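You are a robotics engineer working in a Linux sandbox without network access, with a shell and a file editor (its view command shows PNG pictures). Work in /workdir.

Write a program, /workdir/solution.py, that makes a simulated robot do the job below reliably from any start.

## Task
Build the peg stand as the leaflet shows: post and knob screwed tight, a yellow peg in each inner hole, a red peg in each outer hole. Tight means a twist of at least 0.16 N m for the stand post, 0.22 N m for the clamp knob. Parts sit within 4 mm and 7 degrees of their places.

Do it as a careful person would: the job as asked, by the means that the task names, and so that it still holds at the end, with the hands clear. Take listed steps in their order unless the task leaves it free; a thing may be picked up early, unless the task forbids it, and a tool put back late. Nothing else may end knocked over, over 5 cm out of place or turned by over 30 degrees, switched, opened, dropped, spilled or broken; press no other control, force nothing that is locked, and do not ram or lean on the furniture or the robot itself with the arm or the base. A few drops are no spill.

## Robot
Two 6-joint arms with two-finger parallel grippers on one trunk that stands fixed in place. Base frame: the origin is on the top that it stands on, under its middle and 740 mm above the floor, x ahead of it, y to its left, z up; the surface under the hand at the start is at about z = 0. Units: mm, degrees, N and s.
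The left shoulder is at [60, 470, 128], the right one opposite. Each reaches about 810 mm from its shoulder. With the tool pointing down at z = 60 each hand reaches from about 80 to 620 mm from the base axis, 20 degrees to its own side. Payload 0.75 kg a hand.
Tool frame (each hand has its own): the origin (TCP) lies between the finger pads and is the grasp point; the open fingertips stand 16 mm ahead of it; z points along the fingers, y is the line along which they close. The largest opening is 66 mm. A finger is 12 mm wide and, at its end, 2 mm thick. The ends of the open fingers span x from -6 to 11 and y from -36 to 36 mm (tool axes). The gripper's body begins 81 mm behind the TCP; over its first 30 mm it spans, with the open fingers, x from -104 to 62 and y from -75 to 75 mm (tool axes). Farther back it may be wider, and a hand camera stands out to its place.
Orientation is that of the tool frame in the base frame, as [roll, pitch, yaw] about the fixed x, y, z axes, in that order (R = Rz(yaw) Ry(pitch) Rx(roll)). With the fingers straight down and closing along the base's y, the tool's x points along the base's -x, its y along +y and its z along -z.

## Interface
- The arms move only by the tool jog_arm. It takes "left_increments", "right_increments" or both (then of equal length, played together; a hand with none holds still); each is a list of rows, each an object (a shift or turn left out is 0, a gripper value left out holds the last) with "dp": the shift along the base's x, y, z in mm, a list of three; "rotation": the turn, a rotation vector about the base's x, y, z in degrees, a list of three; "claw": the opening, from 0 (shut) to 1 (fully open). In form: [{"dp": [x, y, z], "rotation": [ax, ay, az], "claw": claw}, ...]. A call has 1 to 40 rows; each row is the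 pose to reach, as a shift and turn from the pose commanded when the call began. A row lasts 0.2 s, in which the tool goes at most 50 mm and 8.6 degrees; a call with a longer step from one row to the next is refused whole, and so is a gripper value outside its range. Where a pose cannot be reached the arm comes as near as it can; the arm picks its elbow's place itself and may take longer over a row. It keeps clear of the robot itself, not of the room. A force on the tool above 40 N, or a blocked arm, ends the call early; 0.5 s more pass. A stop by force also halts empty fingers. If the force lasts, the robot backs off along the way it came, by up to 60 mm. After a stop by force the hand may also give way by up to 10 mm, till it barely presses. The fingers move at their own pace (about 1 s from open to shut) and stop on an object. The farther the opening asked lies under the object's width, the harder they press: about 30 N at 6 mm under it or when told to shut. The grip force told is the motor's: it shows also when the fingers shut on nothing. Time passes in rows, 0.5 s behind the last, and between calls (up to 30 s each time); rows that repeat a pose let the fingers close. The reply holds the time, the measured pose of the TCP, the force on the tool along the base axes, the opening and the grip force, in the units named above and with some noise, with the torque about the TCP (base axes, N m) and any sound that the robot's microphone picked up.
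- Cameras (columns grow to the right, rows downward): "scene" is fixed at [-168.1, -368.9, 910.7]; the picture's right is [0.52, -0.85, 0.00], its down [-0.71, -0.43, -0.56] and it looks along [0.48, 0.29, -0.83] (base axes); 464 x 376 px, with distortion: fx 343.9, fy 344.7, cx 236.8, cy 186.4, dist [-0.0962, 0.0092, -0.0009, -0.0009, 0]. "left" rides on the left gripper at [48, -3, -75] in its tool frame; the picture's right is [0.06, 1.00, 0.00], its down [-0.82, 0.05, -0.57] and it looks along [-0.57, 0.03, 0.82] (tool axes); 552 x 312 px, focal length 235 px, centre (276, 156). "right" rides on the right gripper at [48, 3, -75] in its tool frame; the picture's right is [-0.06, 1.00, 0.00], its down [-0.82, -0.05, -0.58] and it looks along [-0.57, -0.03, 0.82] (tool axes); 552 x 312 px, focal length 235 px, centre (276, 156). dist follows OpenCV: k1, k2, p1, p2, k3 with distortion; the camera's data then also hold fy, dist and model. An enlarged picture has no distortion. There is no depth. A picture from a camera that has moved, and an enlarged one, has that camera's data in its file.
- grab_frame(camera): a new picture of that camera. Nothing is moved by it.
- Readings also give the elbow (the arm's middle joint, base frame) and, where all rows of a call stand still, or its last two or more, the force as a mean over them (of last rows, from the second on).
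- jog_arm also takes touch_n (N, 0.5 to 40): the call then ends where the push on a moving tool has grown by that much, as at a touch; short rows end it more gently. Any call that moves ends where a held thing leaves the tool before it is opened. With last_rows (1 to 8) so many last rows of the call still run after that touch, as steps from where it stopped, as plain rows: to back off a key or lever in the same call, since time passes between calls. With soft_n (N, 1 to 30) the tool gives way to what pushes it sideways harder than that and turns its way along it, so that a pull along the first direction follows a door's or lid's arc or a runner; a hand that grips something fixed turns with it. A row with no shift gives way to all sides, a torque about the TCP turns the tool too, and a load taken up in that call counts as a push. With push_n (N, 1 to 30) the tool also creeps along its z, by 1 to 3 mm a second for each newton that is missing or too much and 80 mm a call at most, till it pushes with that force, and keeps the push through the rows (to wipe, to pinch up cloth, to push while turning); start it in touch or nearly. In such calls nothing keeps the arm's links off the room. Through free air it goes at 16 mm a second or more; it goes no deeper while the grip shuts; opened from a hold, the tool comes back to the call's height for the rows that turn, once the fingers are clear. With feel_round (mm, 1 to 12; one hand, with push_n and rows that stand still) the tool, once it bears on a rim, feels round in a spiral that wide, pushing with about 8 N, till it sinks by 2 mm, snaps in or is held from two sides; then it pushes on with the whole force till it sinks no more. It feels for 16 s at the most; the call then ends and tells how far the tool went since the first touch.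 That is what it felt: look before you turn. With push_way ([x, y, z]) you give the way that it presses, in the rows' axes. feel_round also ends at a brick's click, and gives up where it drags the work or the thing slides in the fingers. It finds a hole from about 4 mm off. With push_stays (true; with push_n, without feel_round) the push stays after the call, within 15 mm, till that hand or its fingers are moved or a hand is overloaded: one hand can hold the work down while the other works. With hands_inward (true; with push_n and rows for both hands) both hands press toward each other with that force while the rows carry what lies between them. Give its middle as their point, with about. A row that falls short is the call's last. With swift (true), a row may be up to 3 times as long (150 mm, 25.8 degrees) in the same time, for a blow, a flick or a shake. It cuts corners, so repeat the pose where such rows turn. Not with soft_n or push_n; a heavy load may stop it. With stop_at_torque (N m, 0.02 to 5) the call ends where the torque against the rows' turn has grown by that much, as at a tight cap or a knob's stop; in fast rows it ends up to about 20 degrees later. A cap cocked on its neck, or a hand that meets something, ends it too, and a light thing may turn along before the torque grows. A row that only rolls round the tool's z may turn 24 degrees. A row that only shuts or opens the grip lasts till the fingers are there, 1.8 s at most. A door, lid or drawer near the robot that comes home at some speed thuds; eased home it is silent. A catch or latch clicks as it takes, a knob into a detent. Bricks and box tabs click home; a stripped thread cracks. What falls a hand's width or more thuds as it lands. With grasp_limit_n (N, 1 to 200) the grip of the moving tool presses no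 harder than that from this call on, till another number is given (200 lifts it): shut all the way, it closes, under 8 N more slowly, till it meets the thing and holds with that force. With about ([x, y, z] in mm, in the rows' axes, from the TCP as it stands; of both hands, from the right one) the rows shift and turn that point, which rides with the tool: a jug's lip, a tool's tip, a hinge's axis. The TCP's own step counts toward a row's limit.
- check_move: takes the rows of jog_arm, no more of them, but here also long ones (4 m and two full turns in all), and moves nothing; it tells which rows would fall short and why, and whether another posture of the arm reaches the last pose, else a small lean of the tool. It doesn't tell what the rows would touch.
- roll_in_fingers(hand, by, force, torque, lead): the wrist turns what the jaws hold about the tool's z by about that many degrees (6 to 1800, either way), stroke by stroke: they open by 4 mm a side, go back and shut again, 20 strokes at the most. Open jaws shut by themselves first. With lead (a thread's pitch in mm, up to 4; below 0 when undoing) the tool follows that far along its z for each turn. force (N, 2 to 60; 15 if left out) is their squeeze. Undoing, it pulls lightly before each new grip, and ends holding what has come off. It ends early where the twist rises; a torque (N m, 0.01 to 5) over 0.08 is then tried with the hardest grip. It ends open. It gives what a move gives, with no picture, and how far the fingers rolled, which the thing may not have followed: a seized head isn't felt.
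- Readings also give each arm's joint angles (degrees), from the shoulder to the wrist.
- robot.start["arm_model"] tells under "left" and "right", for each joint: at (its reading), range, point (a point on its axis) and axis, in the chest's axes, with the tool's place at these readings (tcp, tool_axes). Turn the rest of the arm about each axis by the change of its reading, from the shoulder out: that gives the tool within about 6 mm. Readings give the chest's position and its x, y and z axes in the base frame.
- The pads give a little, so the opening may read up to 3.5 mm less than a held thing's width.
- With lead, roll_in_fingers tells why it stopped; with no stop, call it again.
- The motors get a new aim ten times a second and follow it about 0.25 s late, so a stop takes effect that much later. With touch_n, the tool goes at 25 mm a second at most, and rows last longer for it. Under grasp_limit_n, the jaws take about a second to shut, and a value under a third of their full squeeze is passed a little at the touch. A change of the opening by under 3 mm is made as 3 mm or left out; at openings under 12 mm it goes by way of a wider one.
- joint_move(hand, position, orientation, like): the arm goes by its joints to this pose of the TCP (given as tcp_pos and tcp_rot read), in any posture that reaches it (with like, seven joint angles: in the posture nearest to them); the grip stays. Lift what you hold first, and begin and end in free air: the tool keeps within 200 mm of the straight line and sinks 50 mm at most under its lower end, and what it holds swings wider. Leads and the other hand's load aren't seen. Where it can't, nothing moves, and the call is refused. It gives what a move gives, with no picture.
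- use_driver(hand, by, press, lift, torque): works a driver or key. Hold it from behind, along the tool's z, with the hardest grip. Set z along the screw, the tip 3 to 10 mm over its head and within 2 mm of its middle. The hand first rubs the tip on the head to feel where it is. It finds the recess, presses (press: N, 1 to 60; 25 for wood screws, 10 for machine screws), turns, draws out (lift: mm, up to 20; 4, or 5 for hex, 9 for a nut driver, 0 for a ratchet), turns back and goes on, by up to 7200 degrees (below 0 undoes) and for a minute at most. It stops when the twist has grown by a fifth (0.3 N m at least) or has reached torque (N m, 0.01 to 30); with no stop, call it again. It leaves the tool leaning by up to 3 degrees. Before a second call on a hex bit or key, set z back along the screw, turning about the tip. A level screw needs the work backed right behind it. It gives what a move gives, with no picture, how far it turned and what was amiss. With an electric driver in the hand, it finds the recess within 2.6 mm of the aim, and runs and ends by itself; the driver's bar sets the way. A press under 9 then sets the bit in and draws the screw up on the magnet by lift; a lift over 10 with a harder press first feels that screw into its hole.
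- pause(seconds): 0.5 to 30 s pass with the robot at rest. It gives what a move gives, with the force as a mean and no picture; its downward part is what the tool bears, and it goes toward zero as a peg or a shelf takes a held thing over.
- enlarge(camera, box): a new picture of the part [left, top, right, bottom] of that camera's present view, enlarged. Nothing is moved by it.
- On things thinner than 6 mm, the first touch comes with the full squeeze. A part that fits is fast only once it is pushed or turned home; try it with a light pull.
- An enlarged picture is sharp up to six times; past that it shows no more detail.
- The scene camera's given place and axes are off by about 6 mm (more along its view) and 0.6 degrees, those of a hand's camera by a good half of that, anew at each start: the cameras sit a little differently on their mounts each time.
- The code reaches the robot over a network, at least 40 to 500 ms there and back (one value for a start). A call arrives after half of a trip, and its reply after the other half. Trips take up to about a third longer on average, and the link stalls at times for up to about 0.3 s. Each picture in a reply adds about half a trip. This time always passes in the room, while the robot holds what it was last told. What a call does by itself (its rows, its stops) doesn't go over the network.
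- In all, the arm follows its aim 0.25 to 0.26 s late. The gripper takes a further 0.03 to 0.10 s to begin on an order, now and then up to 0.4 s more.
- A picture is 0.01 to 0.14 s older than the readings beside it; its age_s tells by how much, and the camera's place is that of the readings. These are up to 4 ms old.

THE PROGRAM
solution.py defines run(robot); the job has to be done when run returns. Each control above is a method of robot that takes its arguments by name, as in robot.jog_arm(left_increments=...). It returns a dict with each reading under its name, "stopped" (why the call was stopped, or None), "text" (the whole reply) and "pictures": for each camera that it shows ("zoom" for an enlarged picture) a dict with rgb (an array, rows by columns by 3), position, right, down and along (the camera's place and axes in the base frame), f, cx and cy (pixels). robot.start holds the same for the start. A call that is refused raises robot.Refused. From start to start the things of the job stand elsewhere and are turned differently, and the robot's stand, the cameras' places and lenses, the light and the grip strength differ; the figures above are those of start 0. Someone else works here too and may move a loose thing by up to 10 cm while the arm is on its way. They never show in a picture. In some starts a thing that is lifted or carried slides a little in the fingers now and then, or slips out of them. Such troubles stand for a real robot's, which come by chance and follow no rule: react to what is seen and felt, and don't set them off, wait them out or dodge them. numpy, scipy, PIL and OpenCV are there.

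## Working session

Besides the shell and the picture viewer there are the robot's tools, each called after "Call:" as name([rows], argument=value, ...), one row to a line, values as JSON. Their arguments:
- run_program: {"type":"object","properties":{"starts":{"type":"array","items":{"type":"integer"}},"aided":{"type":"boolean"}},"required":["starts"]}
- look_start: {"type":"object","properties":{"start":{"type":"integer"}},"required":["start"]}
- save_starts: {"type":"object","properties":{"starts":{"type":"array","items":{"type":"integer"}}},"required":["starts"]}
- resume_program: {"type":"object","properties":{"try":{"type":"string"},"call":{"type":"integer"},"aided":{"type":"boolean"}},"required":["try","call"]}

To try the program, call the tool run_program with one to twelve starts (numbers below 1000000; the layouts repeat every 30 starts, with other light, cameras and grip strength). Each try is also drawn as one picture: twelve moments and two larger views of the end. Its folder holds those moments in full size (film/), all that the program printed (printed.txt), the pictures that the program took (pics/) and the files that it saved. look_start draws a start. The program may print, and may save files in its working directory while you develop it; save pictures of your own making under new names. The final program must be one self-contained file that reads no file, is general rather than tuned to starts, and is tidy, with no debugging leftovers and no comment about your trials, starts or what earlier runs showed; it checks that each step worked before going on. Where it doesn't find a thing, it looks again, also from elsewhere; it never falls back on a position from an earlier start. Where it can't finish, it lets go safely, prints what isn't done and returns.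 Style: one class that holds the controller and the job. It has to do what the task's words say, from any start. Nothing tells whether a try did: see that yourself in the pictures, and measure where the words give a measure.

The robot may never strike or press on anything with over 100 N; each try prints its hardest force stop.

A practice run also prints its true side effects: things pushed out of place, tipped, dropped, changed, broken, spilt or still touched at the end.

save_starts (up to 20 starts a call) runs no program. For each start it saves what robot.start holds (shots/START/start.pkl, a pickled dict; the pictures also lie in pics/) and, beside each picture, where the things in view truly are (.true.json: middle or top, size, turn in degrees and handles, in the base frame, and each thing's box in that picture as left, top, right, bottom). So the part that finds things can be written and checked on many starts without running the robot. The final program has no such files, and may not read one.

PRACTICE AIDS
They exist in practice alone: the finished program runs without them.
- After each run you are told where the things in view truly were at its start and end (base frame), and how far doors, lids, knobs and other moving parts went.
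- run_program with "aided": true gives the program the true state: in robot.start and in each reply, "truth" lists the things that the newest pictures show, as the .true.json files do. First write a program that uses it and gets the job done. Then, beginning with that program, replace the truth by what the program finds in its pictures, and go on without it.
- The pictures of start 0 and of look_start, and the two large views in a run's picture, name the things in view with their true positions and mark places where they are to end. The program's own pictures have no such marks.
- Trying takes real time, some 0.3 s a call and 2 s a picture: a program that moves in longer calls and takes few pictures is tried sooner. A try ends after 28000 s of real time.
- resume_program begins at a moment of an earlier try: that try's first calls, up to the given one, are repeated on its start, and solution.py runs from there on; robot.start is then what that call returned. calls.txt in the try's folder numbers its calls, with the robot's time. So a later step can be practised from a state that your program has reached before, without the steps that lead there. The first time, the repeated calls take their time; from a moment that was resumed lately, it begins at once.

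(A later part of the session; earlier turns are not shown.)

```bash
cd /workdir; ls; wc -l src/*; cat src/j_hand.py
```

```text
__pycache__
an1.py
an2.py
an3.py
cl.py
dev.py
devjob.py
e1.py
e2.py
e3.py
ed.py
exp1.py
fing.py
geom.py
id1.py
id2.py
ident.pkl
ident.py
ident2.py
ident3.py
lay.py
lay2.py
lg
lib.py
mk
mock.py
mont.py
mt.py
obs2.pkl
ortho.py
pics
rawv.py
replay.py
rp.py
runs
shapefit.py
shots
sm
solution.py
src
src_bak1
src_bak2
src_bak3
src_bak4
start0
t1.py
t10.py
t11.py
t12.py
t13.py
t14.py
t15.py
t16.py
t17.py
t18.py
t19.py
t2.py
t20.py
t21.py
t22.py
t23.py
t24.py
t25.py
t26.py
t3.py
t4.py
t5.py
t6.py
t7.py
t8.py
t9.py
v
whole.py
   127 src/a_geo.py
   191 src/b_shape.py
   145 src/c_vision.py
   153 src/d_kin.py
   187 src/e_world.py
   177 src/f_find.py
    85 src/f_grasp.py
   335 src/g_job.py
    87 src/h_job.py
   159 src/i_plan.py
   288 src/j_hand.py
   307 src/k_stand.py
  2241 total

    # ------------------------------------------------------------ handling the parts

    def forget(self, name):
        """Forgets where a part is, so that it is sought again."""
        self.lost[name] = carry(self.at(name, "mat"), self.parts[name].model.middle)[:2]
        for other in self.family(name):
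            del self.parts[other]
            self.seated.pop(other, None)
            self.tight.discard(other)
        for arm in self.arms.values():
            arm.held = None if arm.held == name else arm.held

    def lose(self, name):
        """Gives a step up because a part, or the foot with all on it, has to be sought."""
        if name == "foot":
            self.lost[name] = self.at(name, "mat")[:2, 3]
        else:
            self.forget(name)
        raise Trouble(f"the {name} is not where it was")

    def lookalikes(self, name):
        """The other poses in which a part would look nearly as it does now."""
        return self.parts[name].T @ LOOKALIKES.get(PARTS[name], ROUND[:0])

    def check_hold(self, hand):
        """Makes sure that the hand still has its part, and sees how that lies between the fingers."""
        arm = self.arms[hand]
        name = arm.held
        if arm.opening < 6:
            self.lose(name)
        loosen(self.world, name, spread((2.5, 0.2, 2.5), (1, 3, 1)), self.at(hand))
        if self.look(hand, name)[name] < FITS:
            loosen(self.world, name, spread((5, 0.5, 5), (3, 4, 3)), self.at(hand))
            self.look(hand, name, spin(Y, np.array([-24, -16, -8, 8, 16, 24]) * DEG, 8 * Z) @ self.parts[name].T)

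    def grip(self, hand, name, width, force=200):
        """Shuts the fingers on a part, and makes sure that they stop at its width."""
        before = self.arms[hand].opening
        self.set_jaws(hand, 0, force)
        if not -4.5 < self.arms[hand].opening - width < 2.5:
            self.set_jaws(hand, before)
            loosen(self.world, name, spread(3, 3))
            raise Trouble(f"the {name} is not rightly between the fingers")

    def pick(self, name, stance):
        """Takes a part from where it lies, or out of the other hand."""
        hand, hold, part = stance.hand, stance.hold, self.parts[name]
        arm, giver = self.arms[hand], part.parent if part.parent in HANDS else None
        if not giver:
            self.park(other_hand(hand))
        self.set_jaws(hand, hold.opening)
        self.travel(hand, stance.backed)
        frame = pose() if giver else inverse(self.at(name)) @ stance.frame
        grasp, on_stand = frame @ hold.T, part.parent in PARTS
        planned = self.at(name) @ grasp
        for back, sd in ((20, spread((5, 5, 1.5), (2, 2, 5))), (0, spread(1, 0.5))):
            loosen(self.world, name, sd)
            if self.look(hand, name, self.lookalikes(name) if back else ())[name] < FITS and not giver:
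                self.lose(name)
            distance, angle = gap_between(planned, self.at(name) @ grasp)
            if distance > 10 or angle > 10 * DEG:
                raise Trouble(f"the {name} lies otherwise than planned")
            stopped = self.glide(hand, self.at(name) @ grasp @ pose(-back * Z), pace=8 if back else 4)["stopped"]
        if not stopped:
            self.settle(hand, self.at(name) @ grasp, 1.6)
        try:
            self.grip(hand, name, hold.width)
        except Trouble:
            self.snags.extend(carry(planned, FINGERTIP + np.outer([-0.5, 0.5], hold.opening * Y)))
            raise
        if giver:
            self.let_go(giver, hand)
        elif on_stand:
            self.draw_out(hand, name)
        put(self.world, name, hand, hold.askew @ inverse(pose(R=frame[:3, :3]) @ hold.T), np.zeros(6))
        arm.held, arm.hold = name, hold
        if giver:
            self.park(giver)
        else:
            self.glide(hand, shifted(self.at(hand), (RISE - 20 * on_stand) * Z), pace=8)
        loosen(self.world, name, spread((1.5, 0.3, 1.5), 1.5), self.at(hand))
        self.check_hold(hand)

    def draw_out(self, hand, name):
        """Begins to lift a part off the stand, and lets go if it does not come easily."""
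        start = self.at(hand)
        for height in (10, 20):
            self.glide(hand, shifted(start, height * Z), pace=3, push=0 * Z)
            if self.at(hand)[2, 3] < start[2, 3] + height - 8:
                self.glide(hand, self.at(hand))
                self.set_jaws(hand, self.arms[hand].opening + 16)
                raise Trouble(f"the {name} sticks")

    def let_go(self, hand, parent):
        """Leaves the held part on another frame and backs off."""
        arm = self.arms[hand]
        hand_over(self.world, arm.held, parent)
        arm.held = None
        self.set_jaws(hand, arm.hold.opening)
        self.glide(hand, self.at(hand) @ pose(-BACK * Z), pace=9)

    def put_down(self, stance):
        """Lays the held part on the mat."""
        hand, name = stance.hand, self.arms[stance.hand].held
        self.park(other_hand(hand))
        self.travel(hand, stance.risen)
        self.check_hold(hand)
        for height, pace in ((10, 10), (-0.5, 2.5)):
            self.glide(hand, shifted(stance.frame, (height + stance.drop) * Z) @ self.at(hand, name), pace, push=0 * Z)
        self.let_go(hand, "mat")
        put(self.world, name, "mat", inverse(self.mat) @ stance.frame, spread(2, 2))

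    def regrip(self, giver):
        name = self.arms[giver].held
        stop, stance = self.change_of_grip(giver)
        if hasattr(stop, "q"):
            self.park(other_hand(giver))
            self.travel(giver, stop.q)
            self.check_hold(giver)
        else:
            self.put_down(stop)
        self.pick(name, stance)

    def steady(self, moved=1.0):
        """Starts the estimate of the stand, which may have moved, afresh from the way in which its parts must sit."""
        foot = self.parts["foot"]
        loosen(self.world, "foot", spread((moved, moved, moved / 6), (moved / 6, moved / 6, 0)))
        if ground(1.1 * foot.T[:3, 3]):
            foot.T = pose([*foot.T[:2, 3], MAT_TOP], hinge(Z, bearing(foot.T[:3, 0])))
            reset(self.world, slice(foot.at.start + 2, foot.at.stop), spread(0.2, (0.1, 0.1, 0))[2:])
        for name in self.seated:
            seat = SEATS[PARTS[name]]
            put(self.world, name, self.seated[name].on, self.place(name), np.zeros(6))
            loosen(self.world, name, seat.play, self.at(name) @ pose(seat.pivot))

    def place(self, name):
        """The pose on its carrier that a seated part should have, turned about its axis as it is."""
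        kind, socket = PARTS[name], self.seated[name]
        if kind == "arm":
            return socket.T @ spin(Y, (0 if "knob" in self.tight else 3) * DEG, SEATS[kind].pivot)
        rest = socket.proud + (name not in self.tight) * SEATS[kind].rest
        return socket.T @ pose(rest * Z, hinge(Z, bearing(self.parts[name].T[:3, 0])))

    def watch(self, hand, point, avoid=()):
        """Brings a hand to where it sees a point of the stand from the side, and not along ways to avoid."""
        def wish(ways):
            level = unit(ways * [1, 1, 0])
            return ((np.arcsin(-ways[:, 2]) - 20 * DEG) / (14 * DEG)) ** 2 + sum(3 * (level @ way) ** 4 for way in avoid)

        self.set_jaws(hand, 66)
        self.travel(hand, self.viewpoint(hand, point + np.array([[0, 0, 2], [0, 0, 12], [0, 0, 24]]), (175, 220), wish))
        return unit((point - self.at(hand + " camera")[:3, 3]) * [1, 1, 0])

    def see_stand(self, hand, point, name=None):
        """Looks at the stand round a point; the hub may have turned, and so may the named part.

        Gives how well the parts fit, and under "stand" how well the rest of the stand does."""
        fits = self.match(self.picture(hand, [point], 60), name, self.lookalikes(name) if name else ())
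        if "hub" in self.seated and "knob" not in self.tight and fits.get("hub", 1) < FITS:
            self.steady()
            turns = self.parts["hub"].T @ spin(Z, np.array([-40, -30, -20, -10, 10, 20, 30, 40]) * DEG)
            fits = self.match(self.picture(hand, [point], 110), "hub", turns)
        fits["stand"] = np.mean([fits[part] for part in ("foot", *self.seated) if part in fits and part != name] or 0)
        return fits

    def insert(self, stance, socket):
        """Puts the held part in its place under the other hand's eye, lets go, and sees that it sits."""
        hand, helper, name = stance.hand, other_hand(stance.hand), self.arms[stance.hand].held
        seat = SEATS[PARTS[name]]

        def rest():
            turned = bearing(self.at(name, socket.on)[:3, 0]) - bearing(socket.T[:3, 0])
            turned -= seat.keyed * wrap(turned, 2 * math.pi / len(ALIKE[PARTS[name]]))
            return self.at(socket.on) @ socket.T @ pose(seat.rest * Z, hinge(Z, turned))

        def tool(height):
            return rest() @ pose(height * Z) @ self.at(hand, name)

        def offset():
            T = inverse(rest()) @ self.at(name)
            return carry(T, seat.tip) - seat.tip, norm(turn_vector(T))

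        def mouth():
            return carry(rest(), seat.tip + seat.depth * Z)

        def measure(shift, turned=None):
            if self.arms[hand].opening < 6:
                self.lose(name)
            loosen(self.world, name, spread((shift, 0.1, shift), (shift / 2, 1.5 * shift, shift / 2)), self.at(hand))
            fits = self.see_stand(helper, mouth(), turned)
            if fits["stand"] < 0.8 * FITS:
                self.steady(4)
                fits = self.see_stand(helper, mouth())
            if turned and fits["stand"] < 0.8 * FITS:
                self.lose("foot")
            if offset()[1] > 30 * DEG:
                raise Trouble(f"the {name} lies otherwise in the hand than planned")
            return min(fits[name], fits[socket.on]) > FITS

        def aim():
            for height in (9, 6, 3.5, 12, 6, 3.5, 12, 6, 3.5):
                self.glide(hand, tool(seat.depth + height), pace=4)
                miss, angle = offset()
                if height < 7 and norm(miss[:2]) < seat.aim and angle < 1.5 * DEG:
                    break

        def sink(height, spare):
            for lower in (0, 2):
                way = offset()[0][2] - height + lower
                if way > 20:
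                    self.glide(hand, tool(height), pace=4, push=0 * Z)
                else:
                    self.glide(hand, shifted(self.at(hand), -way * rest()[:3, 2]), pace=2.5, push=-lower * (way < seat.snug > height) * Z)
                loosen(self.world, "foot", spread(0.7, (0.2, 0.2, 0.5)))
                loosen(self.world, socket.on, spread(0.2, 1.5 if socket.on == "hub" else 0.2))
                measure(1)
                if offset()[0][2] < height + spare:
                    return True
            return False

        self.park(helper)
        self.travel(hand, stance.risen)
        avoid = [unit(np.cross(Z, self.at(hand)[:3, 1]))]
        for attempt in range(6):
            self.steady()
            self.check_hold(hand)
            if attempt % 2 == 0:
                avoid = [self.watch(helper, mouth(), avoid)]
            if measure(1, name):
                self.glide(hand, tool(seat.depth + 12), pace=4)
                self.match(self.picture(hand, [mouth()], 50))
                measure(0.3)
                aim()
                entered = seat.depth < 10 or sink(0.9 * seat.depth - 5.5, 3)
                if entered and (sink(seat.gap or -1.5, 3.5 + seat.gap / 4) or offset()[0][2] < seat.snug):
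                    break
                self.glide(hand, shifted(self.at(hand), (seat.depth + 14 - offset()[0][2]) * Z), pace=5)
        else:
            raise Trouble(f"the {name} does not go in")
        self.let_go(hand, socket.on)
        self.seated[name] = socket
        self.check_seat(helper, name)

    def check_seat(self, hand, name):
        """Sees that a part sits in its place, if need be from other sides; else it counts as loose again.

        Of a snug part, it notes how far that still has to be pressed."""
        seat, socket, avoid = SEATS[PARTS[name]], self.seated[name], []
        socket.proud = 0.0
        for side in range(3):
            self.steady(2 + side)
            loosen(self.world, name, spread((1, 1, 4), (2, 2, 0)))
            point = carry(self.at(name), seat.pivot)
            if side:
                avoid.append(unit((point - self.at(hand + " camera")[:3, 3]) * [1, 1, 0]))
                self.watch(hand, point, avoid)
            fits = self.see_stand(hand, point, name)
            error = inverse(self.place(name)) @ self.parts[name].T
            miss = carry(error, seat.pivot) - seat.pivot
            if fits[name] > FITS + 0.1 * (side < 2) and norm(miss[:2]) < 5 and angle_between(error[:3, 2], Z) < 6.5 * DEG:
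                socket.proud = miss[2] if seat.snug and miss[2] > 1.3 + 0.4 * socket.presses else 0.0
                if -5 < miss[2] - socket.proud < 3:
                    return
        if fits[name] < FITS:
            self.lose(name if fits["stand"] > 0.8 * FITS else "foot")
        if name in self.tight:
            self.tight.discard(name)
        else:
            del self.seated[name]
        raise Trouble(f"the {name} does not sit in its place")

    def fit_part(self, kind):
        """Brings one more part of a kind into its place."""
        hand, wanted = next((hand for hand in HANDS if self.arms[hand].held), None), None
        if not hand:
            name, wanted, stance = self.next_pick(kind)
            self.pick(name, stance or self.any_pick(name))
        for _ in range(5):
            hand = next(hand for hand in HANDS if self.arms[hand].held)
            options = [(self.insertions(hand, self.arms[hand].held, socket, self.held(hand), LEAST_ROOM - 2).best(0), socket)
                       for socket in self.sockets(kind)]
            options = [(stance.cost - 3 * (wanted is not None and (socket.on, socket.index) == (wanted.on, wanted.index)), stance, socket)
                       for stance, socket in options if stance and stance.cost < GOOD_ENOUGH + 2]
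            if options:
                return self.insert(*min(options, key=lambda option: option[0])[1:])
            self.regrip(hand)
        raise Trouble(f"no grasp puts the {kind} in its place")
```

```bash
cd /workdir; cat src/k_stand.py
```

```text
    # ------------------------------------------------------------ the foot and the screws

    def approach(self, name, hands, tools, opening, extra):
        """Brings a hand before the best of the tool's poses (in the frame of a part of the stand), each with an extra cost.

        Gives the hand and that pose."""
        tools, hold = self.at(name) @ tools, Record(T=pose(), opening=opening)
        stances = [self.stances(hand, None, tools, [hold], 25.0, extra(hand, tools)).best(0) for hand in hands]
        stance = min(filter(None, stances), key=lambda stance: stance.cost, default=None)
        if not stance:
            raise Trouble(f"no hand can get at the {name}")
        tool = inverse(self.at(name)) @ stance.frame
        self.park(other_hand(stance.hand))
        self.set_jaws(stance.hand, 66)
        self.travel(stance.hand, stance.backed)
        self.see_again(stance.hand, name, 4)
        self.set_jaws(stance.hand, opening)
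        return stance.hand, tool

    def press(self, hand, way, force=20):
        self.glide(hand, shifted(self.at(hand), -way * Z), pace=2.5, push=-force * Z)

    def lift_off(self, hand):
        self.glide(hand, shifted(self.at(hand), 20 * Z), pace=6)
        self.glide(hand, self.at(hand) @ pose(-35 * Z))

    def hold_foot(self, hand):
        """Presses the foot down on the mat with shut fingers."""
        axes = pointing(*np.mgrid[0:360:15, 25:56:10].reshape(2, -1) * DEG)
        toward = bearing(carry(inverse(self.at("foot")), SHOULDER[hand]))
        tools = np.concatenate([pose(tip - axes @ FINGERTIP, axes) for tip in hinge(Z, toward + np.array([-30, 0, 30]) * DEG) @ [55, 0, 21]])
        tool = self.approach("foot", [hand], tools, 3, lambda _, tools: 3 * tools[:, 2, 2] ** 2)[1]
        self.glide(hand, shifted(self.at("foot") @ tool, 2 * Z), pace=8)
        self.press(hand, 10)

    def press_home(self, name):
        """Presses a peg that stands proud into its hole with shut fingers, harder at each try."""
        socket = self.seated[name]
        socket.presses += 1
        axes = pointing(*np.mgrid[0:360:15, 10:56:15].reshape(2, -1) * DEG)
        tools = pose((PEG_HEAD[-1][1] + 5) * Z - axes @ (FINGERTIP + 5 * X), axes)
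        hand, tool = self.approach(name, HANDS, tools, 3, lambda _, tools: 2 - 2 * tools[:, 2, 2] ** 2)
        for height, pace in ((4, 8), (-5, 3)):
            self.glide(hand, shifted(self.at(name) @ tool, height * Z), pace)
        self.press(hand, socket.proud + 2, 4 + 4 * socket.presses)
        self.lift_off(hand)
        self.review(hand, name)

    def review(self, hand, name):
        self.watch(hand, carry(self.at(name), SEATS[PARTS[name]].pivot))
        self.check_seat(hand, name)

    def see_again(self, hand, name, moved):
        """Sees a part of the stand, which may have moved."""
        self.steady(moved)
        view = self.picture(hand, carry(self.at(name), self.parts[name].model.corners), 15)
        if self.match(view, "foot", shifted(self.parts["foot"].T, ring(2 * moved, 0, 5)))[name] < FITS:
            self.lose("foot")

    def overlook_stand(self, turns=()):
        """How well the stand's parts fit a picture from the fixed camera; the hub may have made one of the turns."""
        self.steady(3)
        names = ["foot", *self.seated]
        view = self.picture("scene", np.vstack([carry(self.at(name), self.parts[name].model.corners) for name in names]), 30)
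        fits = self.match(view, "hub", [self.parts["hub"].T @ spin(Z, angle) for angle in turns if "hub" in names])
        return {name: fits[name] for name in names if name in fits}

    def seek_stand(self):
        """Seeks the foot with all that stands on it: with the fixed camera, then with the hands out of its way, then from above."""
        foot, self.side = self.parts["foot"], None
        for attempt in range(3):
            views = []
            for hand in HANDS * (attempt > 0):
                with contextlib.suppress(Trouble):
                    self.park(hand)
                    self.floor = STAND_HEIGHT * bool(self.seated)
                    views += [self.look_down(hand, spot) for spot in SPOTS[hand] * (attempt > 1)]
                    self.park(hand)
                self.floor = 0.0
            x, y = self.lost["foot"]
            views += self.overlook((x - 170, x + 170, y - 170, y + 170), (-230, 200, -330, 330))
            for view in views:
                colour_maps(view)
            others = [(part.model, self.at(name, "mat")) for name, part in self.parts.items() if name not in self.family("foot")]
            found = find_part(views, "foot", others, 0.45)
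            if found:
                put(self.world, "foot", "mat", found.T @ spin(Z, bearing(foot.T[:3, 0]) - bearing(found.T[:3, 0])), spread(3, (1, 1, 0)))
                if np.mean([*self.overlook_stand(np.arange(8, 360, 8) * DEG).values()] or 0) > FITS:
                    del self.lost["foot"]
                    return
        raise Trouble("cannot find the foot")

    def in_the_way(self, sites):
        """For each loose part, whether the foot would meet it on its way to each of the sites (in the mat's frame)."""
        here, meets = self.at("foot", "mat")[:3, 3], {}
        for name in self.parts.keys() - self.family("foot"):
            points = carry(self.at(name, "mat"), self.parts[name].model.skin[::4])
            distances = distance_to_way(points, here, sites[:, None]).min(1)
            meets[name] = distances < min(FOOT_RADIUS + 8, distance_to_way(points, here, here).min() - 1)
        return meets

    def site(self, hand, distance):
        """The place on the mat to which the foot should go to be within a distance of a shoulder."""
        here = self.at("foot", "mat")[:3, 3]
        sites = np.array([(x, y, MAT_TOP) for x in range(-120, -39, 8) for y in range(-76, 109, 4)])
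        own, other = (np.linalg.norm((carry(self.mat, sites) - SHOULDER[h])[:, :2], axis=1) for h in (hand, other_hand(hand)))
        cost = ((own - distance).clip(0) / 10) ** 2 + other / 200 + np.linalg.norm(sites - here, axis=1) / 300
        return sites[np.argmin(cost + ((-85 - sites[:, 0]).clip(0) / 30) ** 2 + 0.6 * sum(self.in_the_way(sites).values()))]

    def stands_near(self, hand, distance):
        here, goal = self.at("foot", "mat")[:3, 3], self.site(hand, distance)
        now, best = np.linalg.norm((carry(self.mat, [here, goal]) - SHOULDER[hand])[:, :2], axis=1)
        return now < max(distance, best) + 11 and here[0] > -135

    def slide_stand(self, side, distance):
        """Clears the way, and draws the foot, by its stud or by the post, to within a distance of a shoulder."""
        site = self.site(side, distance)
        for name, meets in sorted(self.in_the_way(site[None]).items()):
            if meets[0]:
                stance = self.any_pick(name)
                self.pick(name, stance)
                return self.put_aside(stance.hand)
        way = (carry(self.mat, site) - self.at("foot")[:3, 3]) * [1, 1, 0]
        width, height, tilts = (22, 62, (52, 58, 64, 70)) if "post" in self.seated else (7.2, 37, (0, 15, 30))
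        tools = np.concatenate([ROUND @ pose(height * Z, pointing(0, tilt * DEG, roll)) @ pose(-8 * Z)
                                for tilt in tilts for roll in (0, math.pi)])

        def at_the_end(hand, tools):
            wrists = (shifted(tools, way) @ pose(-(BACK + HAND_LENGTH + 20) * Z))[:, :3, 3]
            cramped = ((55 - clearance(TRUNK.planes, wrists)).clip(0) / 15) ** 2
            return awkwardness(reach(self.arms[hand], shifted(tools, way))).min(-1) + cramped + 0.5 * (tools[:, :3, 0] @ unit(way)) ** 2

        hand, tool = self.approach("foot", HANDS, tools, width + 22, at_the_end)
        self.glide(hand, self.at("foot") @ tool @ pose(-20 * Z), pace=8)
        self.see_again(hand, "foot", 1)
        self.glide(hand, self.at("foot") @ tool, pace=4)
        self.settle(hand, self.at("foot") @ tool, 1.9)
        self.grip(hand, "foot", width)
        end, pull = shifted(self.at(hand), way + 2 * Z), 3 * unit(way)
        for _ in range(4):
            self.glide(hand, end, pace=7, push=pull + 4 * Z)
            short = (end - self.at(hand))[:3, 3] * [1, 1, 0]
            pull = pull * (pull @ short > 0) + 0.2 * short
            if norm(short) < 6:
                break
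        self.glide(hand, self.at(hand))
        put(self.world, "foot", "mat", self.at(hand, "mat") @ inverse(tool), spread(3, (1, 1, 0)))
        self.set_jaws(hand, 66)
        self.glide(hand, self.at(hand) @ pose(-BACK * Z), pace=9)
        hand_over(self.world, "foot", None)
        self.see_mat(8)
        hand_over(self.world, "foot", "mat")
        self.see_again(hand, "foot", 4)

    def put_aside(self, hand):
        stance = next(self.setdowns(hand), None)
        if stance is None:
            raise Trouble(f"no room to put the {self.arms[hand].held} down")
        self.put_down(stance)

    def twist(self, hand):
        """The torque (N m) that the tool exerts about its own axis, less the last joint's friction."""
        return abs(self.arms[hand].torque @ self.arms[hand].told[:3, 2]) - ROLL_FRICTION

    def over_head(self, hand, name, above):
        """The tool's pose, rolled as it is, along a screw's axis and so far above its head."""
        R = self.at(hand)[:3, :3]
        return pose(carry(self.at(name), (SCREWS[name].height + above) * Z), shortest_turn(R[:, 2], -self.at("foot")[:3, 2]) @ R)

    def take_head(self, hand, name, roll, force):
        """Opens the fingers, rolls the wrist back, and takes a screw's head by its middle."""
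        self.set_jaws(hand, SCREWS[name].width + 16)
        if norm((self.at(hand) - self.over_head(hand, name, 0))[:2, 3]) > 4:
            self.settle(hand, self.over_head(hand, name, 0), 2)
        self.roll(hand, roll - self.arms[hand].q[5], 22 * DEG)
        loosen(self.world, name, spread(0.5, (0.3, 0.3, 0)))
        if self.look(hand, name)[name] < FITS:
            self.see_again(hand, name, 5)
        self.settle(hand, self.over_head(hand, name, 0), 1.1)
        self.grip(hand, name, SCREWS[name].width, force)

    def stroke(self, hand, name):
        """Turns a screw with a light grip once as far as the wrist goes, and tells whether it has come to bear."""
        arm = self.arms[hand]
        self.take_head(hand, name, -STROKE / 2, 20)
        start = arm.q[5]
        stopped = self.roll(hand, STROKE / 2 - start, 12 * DEG, push=-3 * Z, stop_at_torque=0.12)["stopped"]
        self.parts[name].T = self.parts[name].T @ pose((start - arm.q[5]) / (2 * math.pi) * SCREWS[name].pitch * Z)
        return bool(stopped)

    def tighten(self, hand, name):
        """Turns a screw on with a hard grip, a little at a time, and tells whether it has taken ample twist."""
        spec, twists = SCREWS[name], [0.0]
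        self.press(other_hand(hand), 5)
        self.take_head(hand, name, 0, 200)
        while max(twists) < spec.twist + 0.11 and len(twists) < 12 and self.arms[hand].opening > spec.width - 5:
            self.roll(hand, 6 * DEG, 2 * DEG, push=-3 * Z)
            twists.append(self.twist(hand))
        return max(twists) > spec.twist + (0.11 if len(twists) < 12 else 0.04)

    def screw(self, name):
        """Screws a part down from above, stroke by stroke, while the other hand holds the foot."""
        hand, helper, wide = "left", "right", SCREWS[name].width + 16
        self.hold_foot(helper)
        try:
            self.set_jaws(hand, wide)
            self.steady()
            centre = carry(self.at(name), (SCREWS[name].height + 50) * Z)
            leaning = pose(centre, pointing(bearing(centre - SHOULDER[hand]), np.arange(0, 25, 8) * DEG))
            start = next((q for q in reach(self.arms[hand], leaning)[:, 0] if awkwardness(q) < 2), None)
            if start is None:
                raise Trouble(f"the {name} is out of reach")
            self.travel(hand, np.r_[start[:5], -STROKE / 2])
            self.look(hand, name)
            self.glide(hand, self.over_head(hand, name, 20))
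            if any(self.stroke(hand, name) and self.tighten(hand, name) for _ in range(SCREWS[name].strokes)):
                self.tight.add(name)
        finally:
            self.set_jaws(hand, wide)
            self.glide(hand, shifted(self.at(hand), 25 * Z), pace=6)
            self.lift_off(helper)
        self.park(hand)
        self.review(helper, name)
        if name not in self.tight:
            del self.seated[name]
            raise Trouble(f"the {name} does not get tight")

    # ------------------------------------------------------------ the job

    def inspect(self):
        """Takes the hands clear, and sees that the stand is whole and each peg still hangs in its hole."""
        for hand in HANDS:
            self.park(hand)
        fits = self.overlook_stand()
        if np.mean([*fits.values()] or 0) < FITS:
            self.lose("foot")
        for name in [name for name in self.seated if PARTS[name] in PEGS and fits.get(name, 0) < FITS + 0.1]:
            hand = min(HANDS, key=lambda h: abs(norm(self.at(name)[:3, 3] - SHOULDER[h]) - 520))
            self.park(other_hand(hand))
            self.review(hand, name)
        self.inspected = True

    def next_step(self):
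        """The first thing that is still to be done, in the leaflet's order, as a function; or None."""
        if "foot" in self.lost:
            return self.seek_stand
        for name in PARTS:
            if name not in self.parts:
                return functools.partial(self.seek, name, self.lost.get(name, (0, 0)))
        for name, socket in self.seated.items():
            if socket.proud and socket.presses < 4:
                return functools.partial(self.press_home, name)
        holding = next((hand for hand in HANDS if self.arms[hand].held), None)
        for kind in SEATS:
            loose = any(PARTS[name] == kind and name not in self.seated for name in PARTS)
            if not loose and (kind not in SCREWS or kind in self.tight):
                continue
            if holding:
                fitting = PARTS[self.arms[holding].held] == kind
                return functools.partial(self.fit_part, kind) if fitting else functools.partial(self.put_aside, holding)
            side = SIDES[SEATS[kind].on == "arm"]
            if side != self.side and not self.stands_near(*side):
                return functools.partial(self.slide_stand, *side)
            self.side = side
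            return functools.partial(self.fit_part if loose else self.screw, kind)
        return None if self.inspected else self.inspect

    def recover(self):
        """Takes the hands out of close quarters after a step has failed, and sees whether the mat or the stand has moved."""
        for hand, arm in self.arms.items():
            if arm.held:
                self.set_jaws(hand, 0)
                if arm.opening < 6:
                    self.forget(arm.held)
            if self.room(hand, arm.q, self.obstacles(hand), load=self.load(hand)) < 12:
                with contextlib.suppress(Trouble):
                    self.glide(hand, shifted(self.at(hand), 30 * Z) if arm.held else self.at(hand) @ pose(-40 * Z), pace=8)
        self.see_mat(3)
        if "foot" in self.parts and np.mean([*self.overlook_stand().values()] or 1) < 0.8 * FITS:
            self.lost["foot"] = self.at("foot", "mat")[:2, 3]

    def work(self):
        """Does step after step, and gives up only after many of them have failed."""
        failures, step = 0, self.survey
        while step and failures < MOST_FAILURES:
            try:
                step()
            except (Trouble, self.robot.Refused) as trouble:
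                print(f"Trying again: {trouble}.")
                failures += 1
                self.recover()
            step = self.next_step()
        for hand in HANDS:
            with contextlib.suppress(Trouble, self.robot.Refused):
                if self.arms[hand].held:
                    self.put_aside(hand)
                self.park(hand)
        undone = [f"{name} not in its place" for name in PARTS if name != "foot" and name not in self.seated]
        undone += [f"{name} not pressed home" for name, socket in self.seated.items() if socket.proud]
        undone += [f"{name} not tight" for name in SCREWS if name not in self.tight]
        undone += ["the finished stand not seen"] * (not self.inspected)
        print("Not done: " + ", ".join(undone) if undone else "The peg stand is built.")


def run(robot):
    PegStand(robot).work()
```

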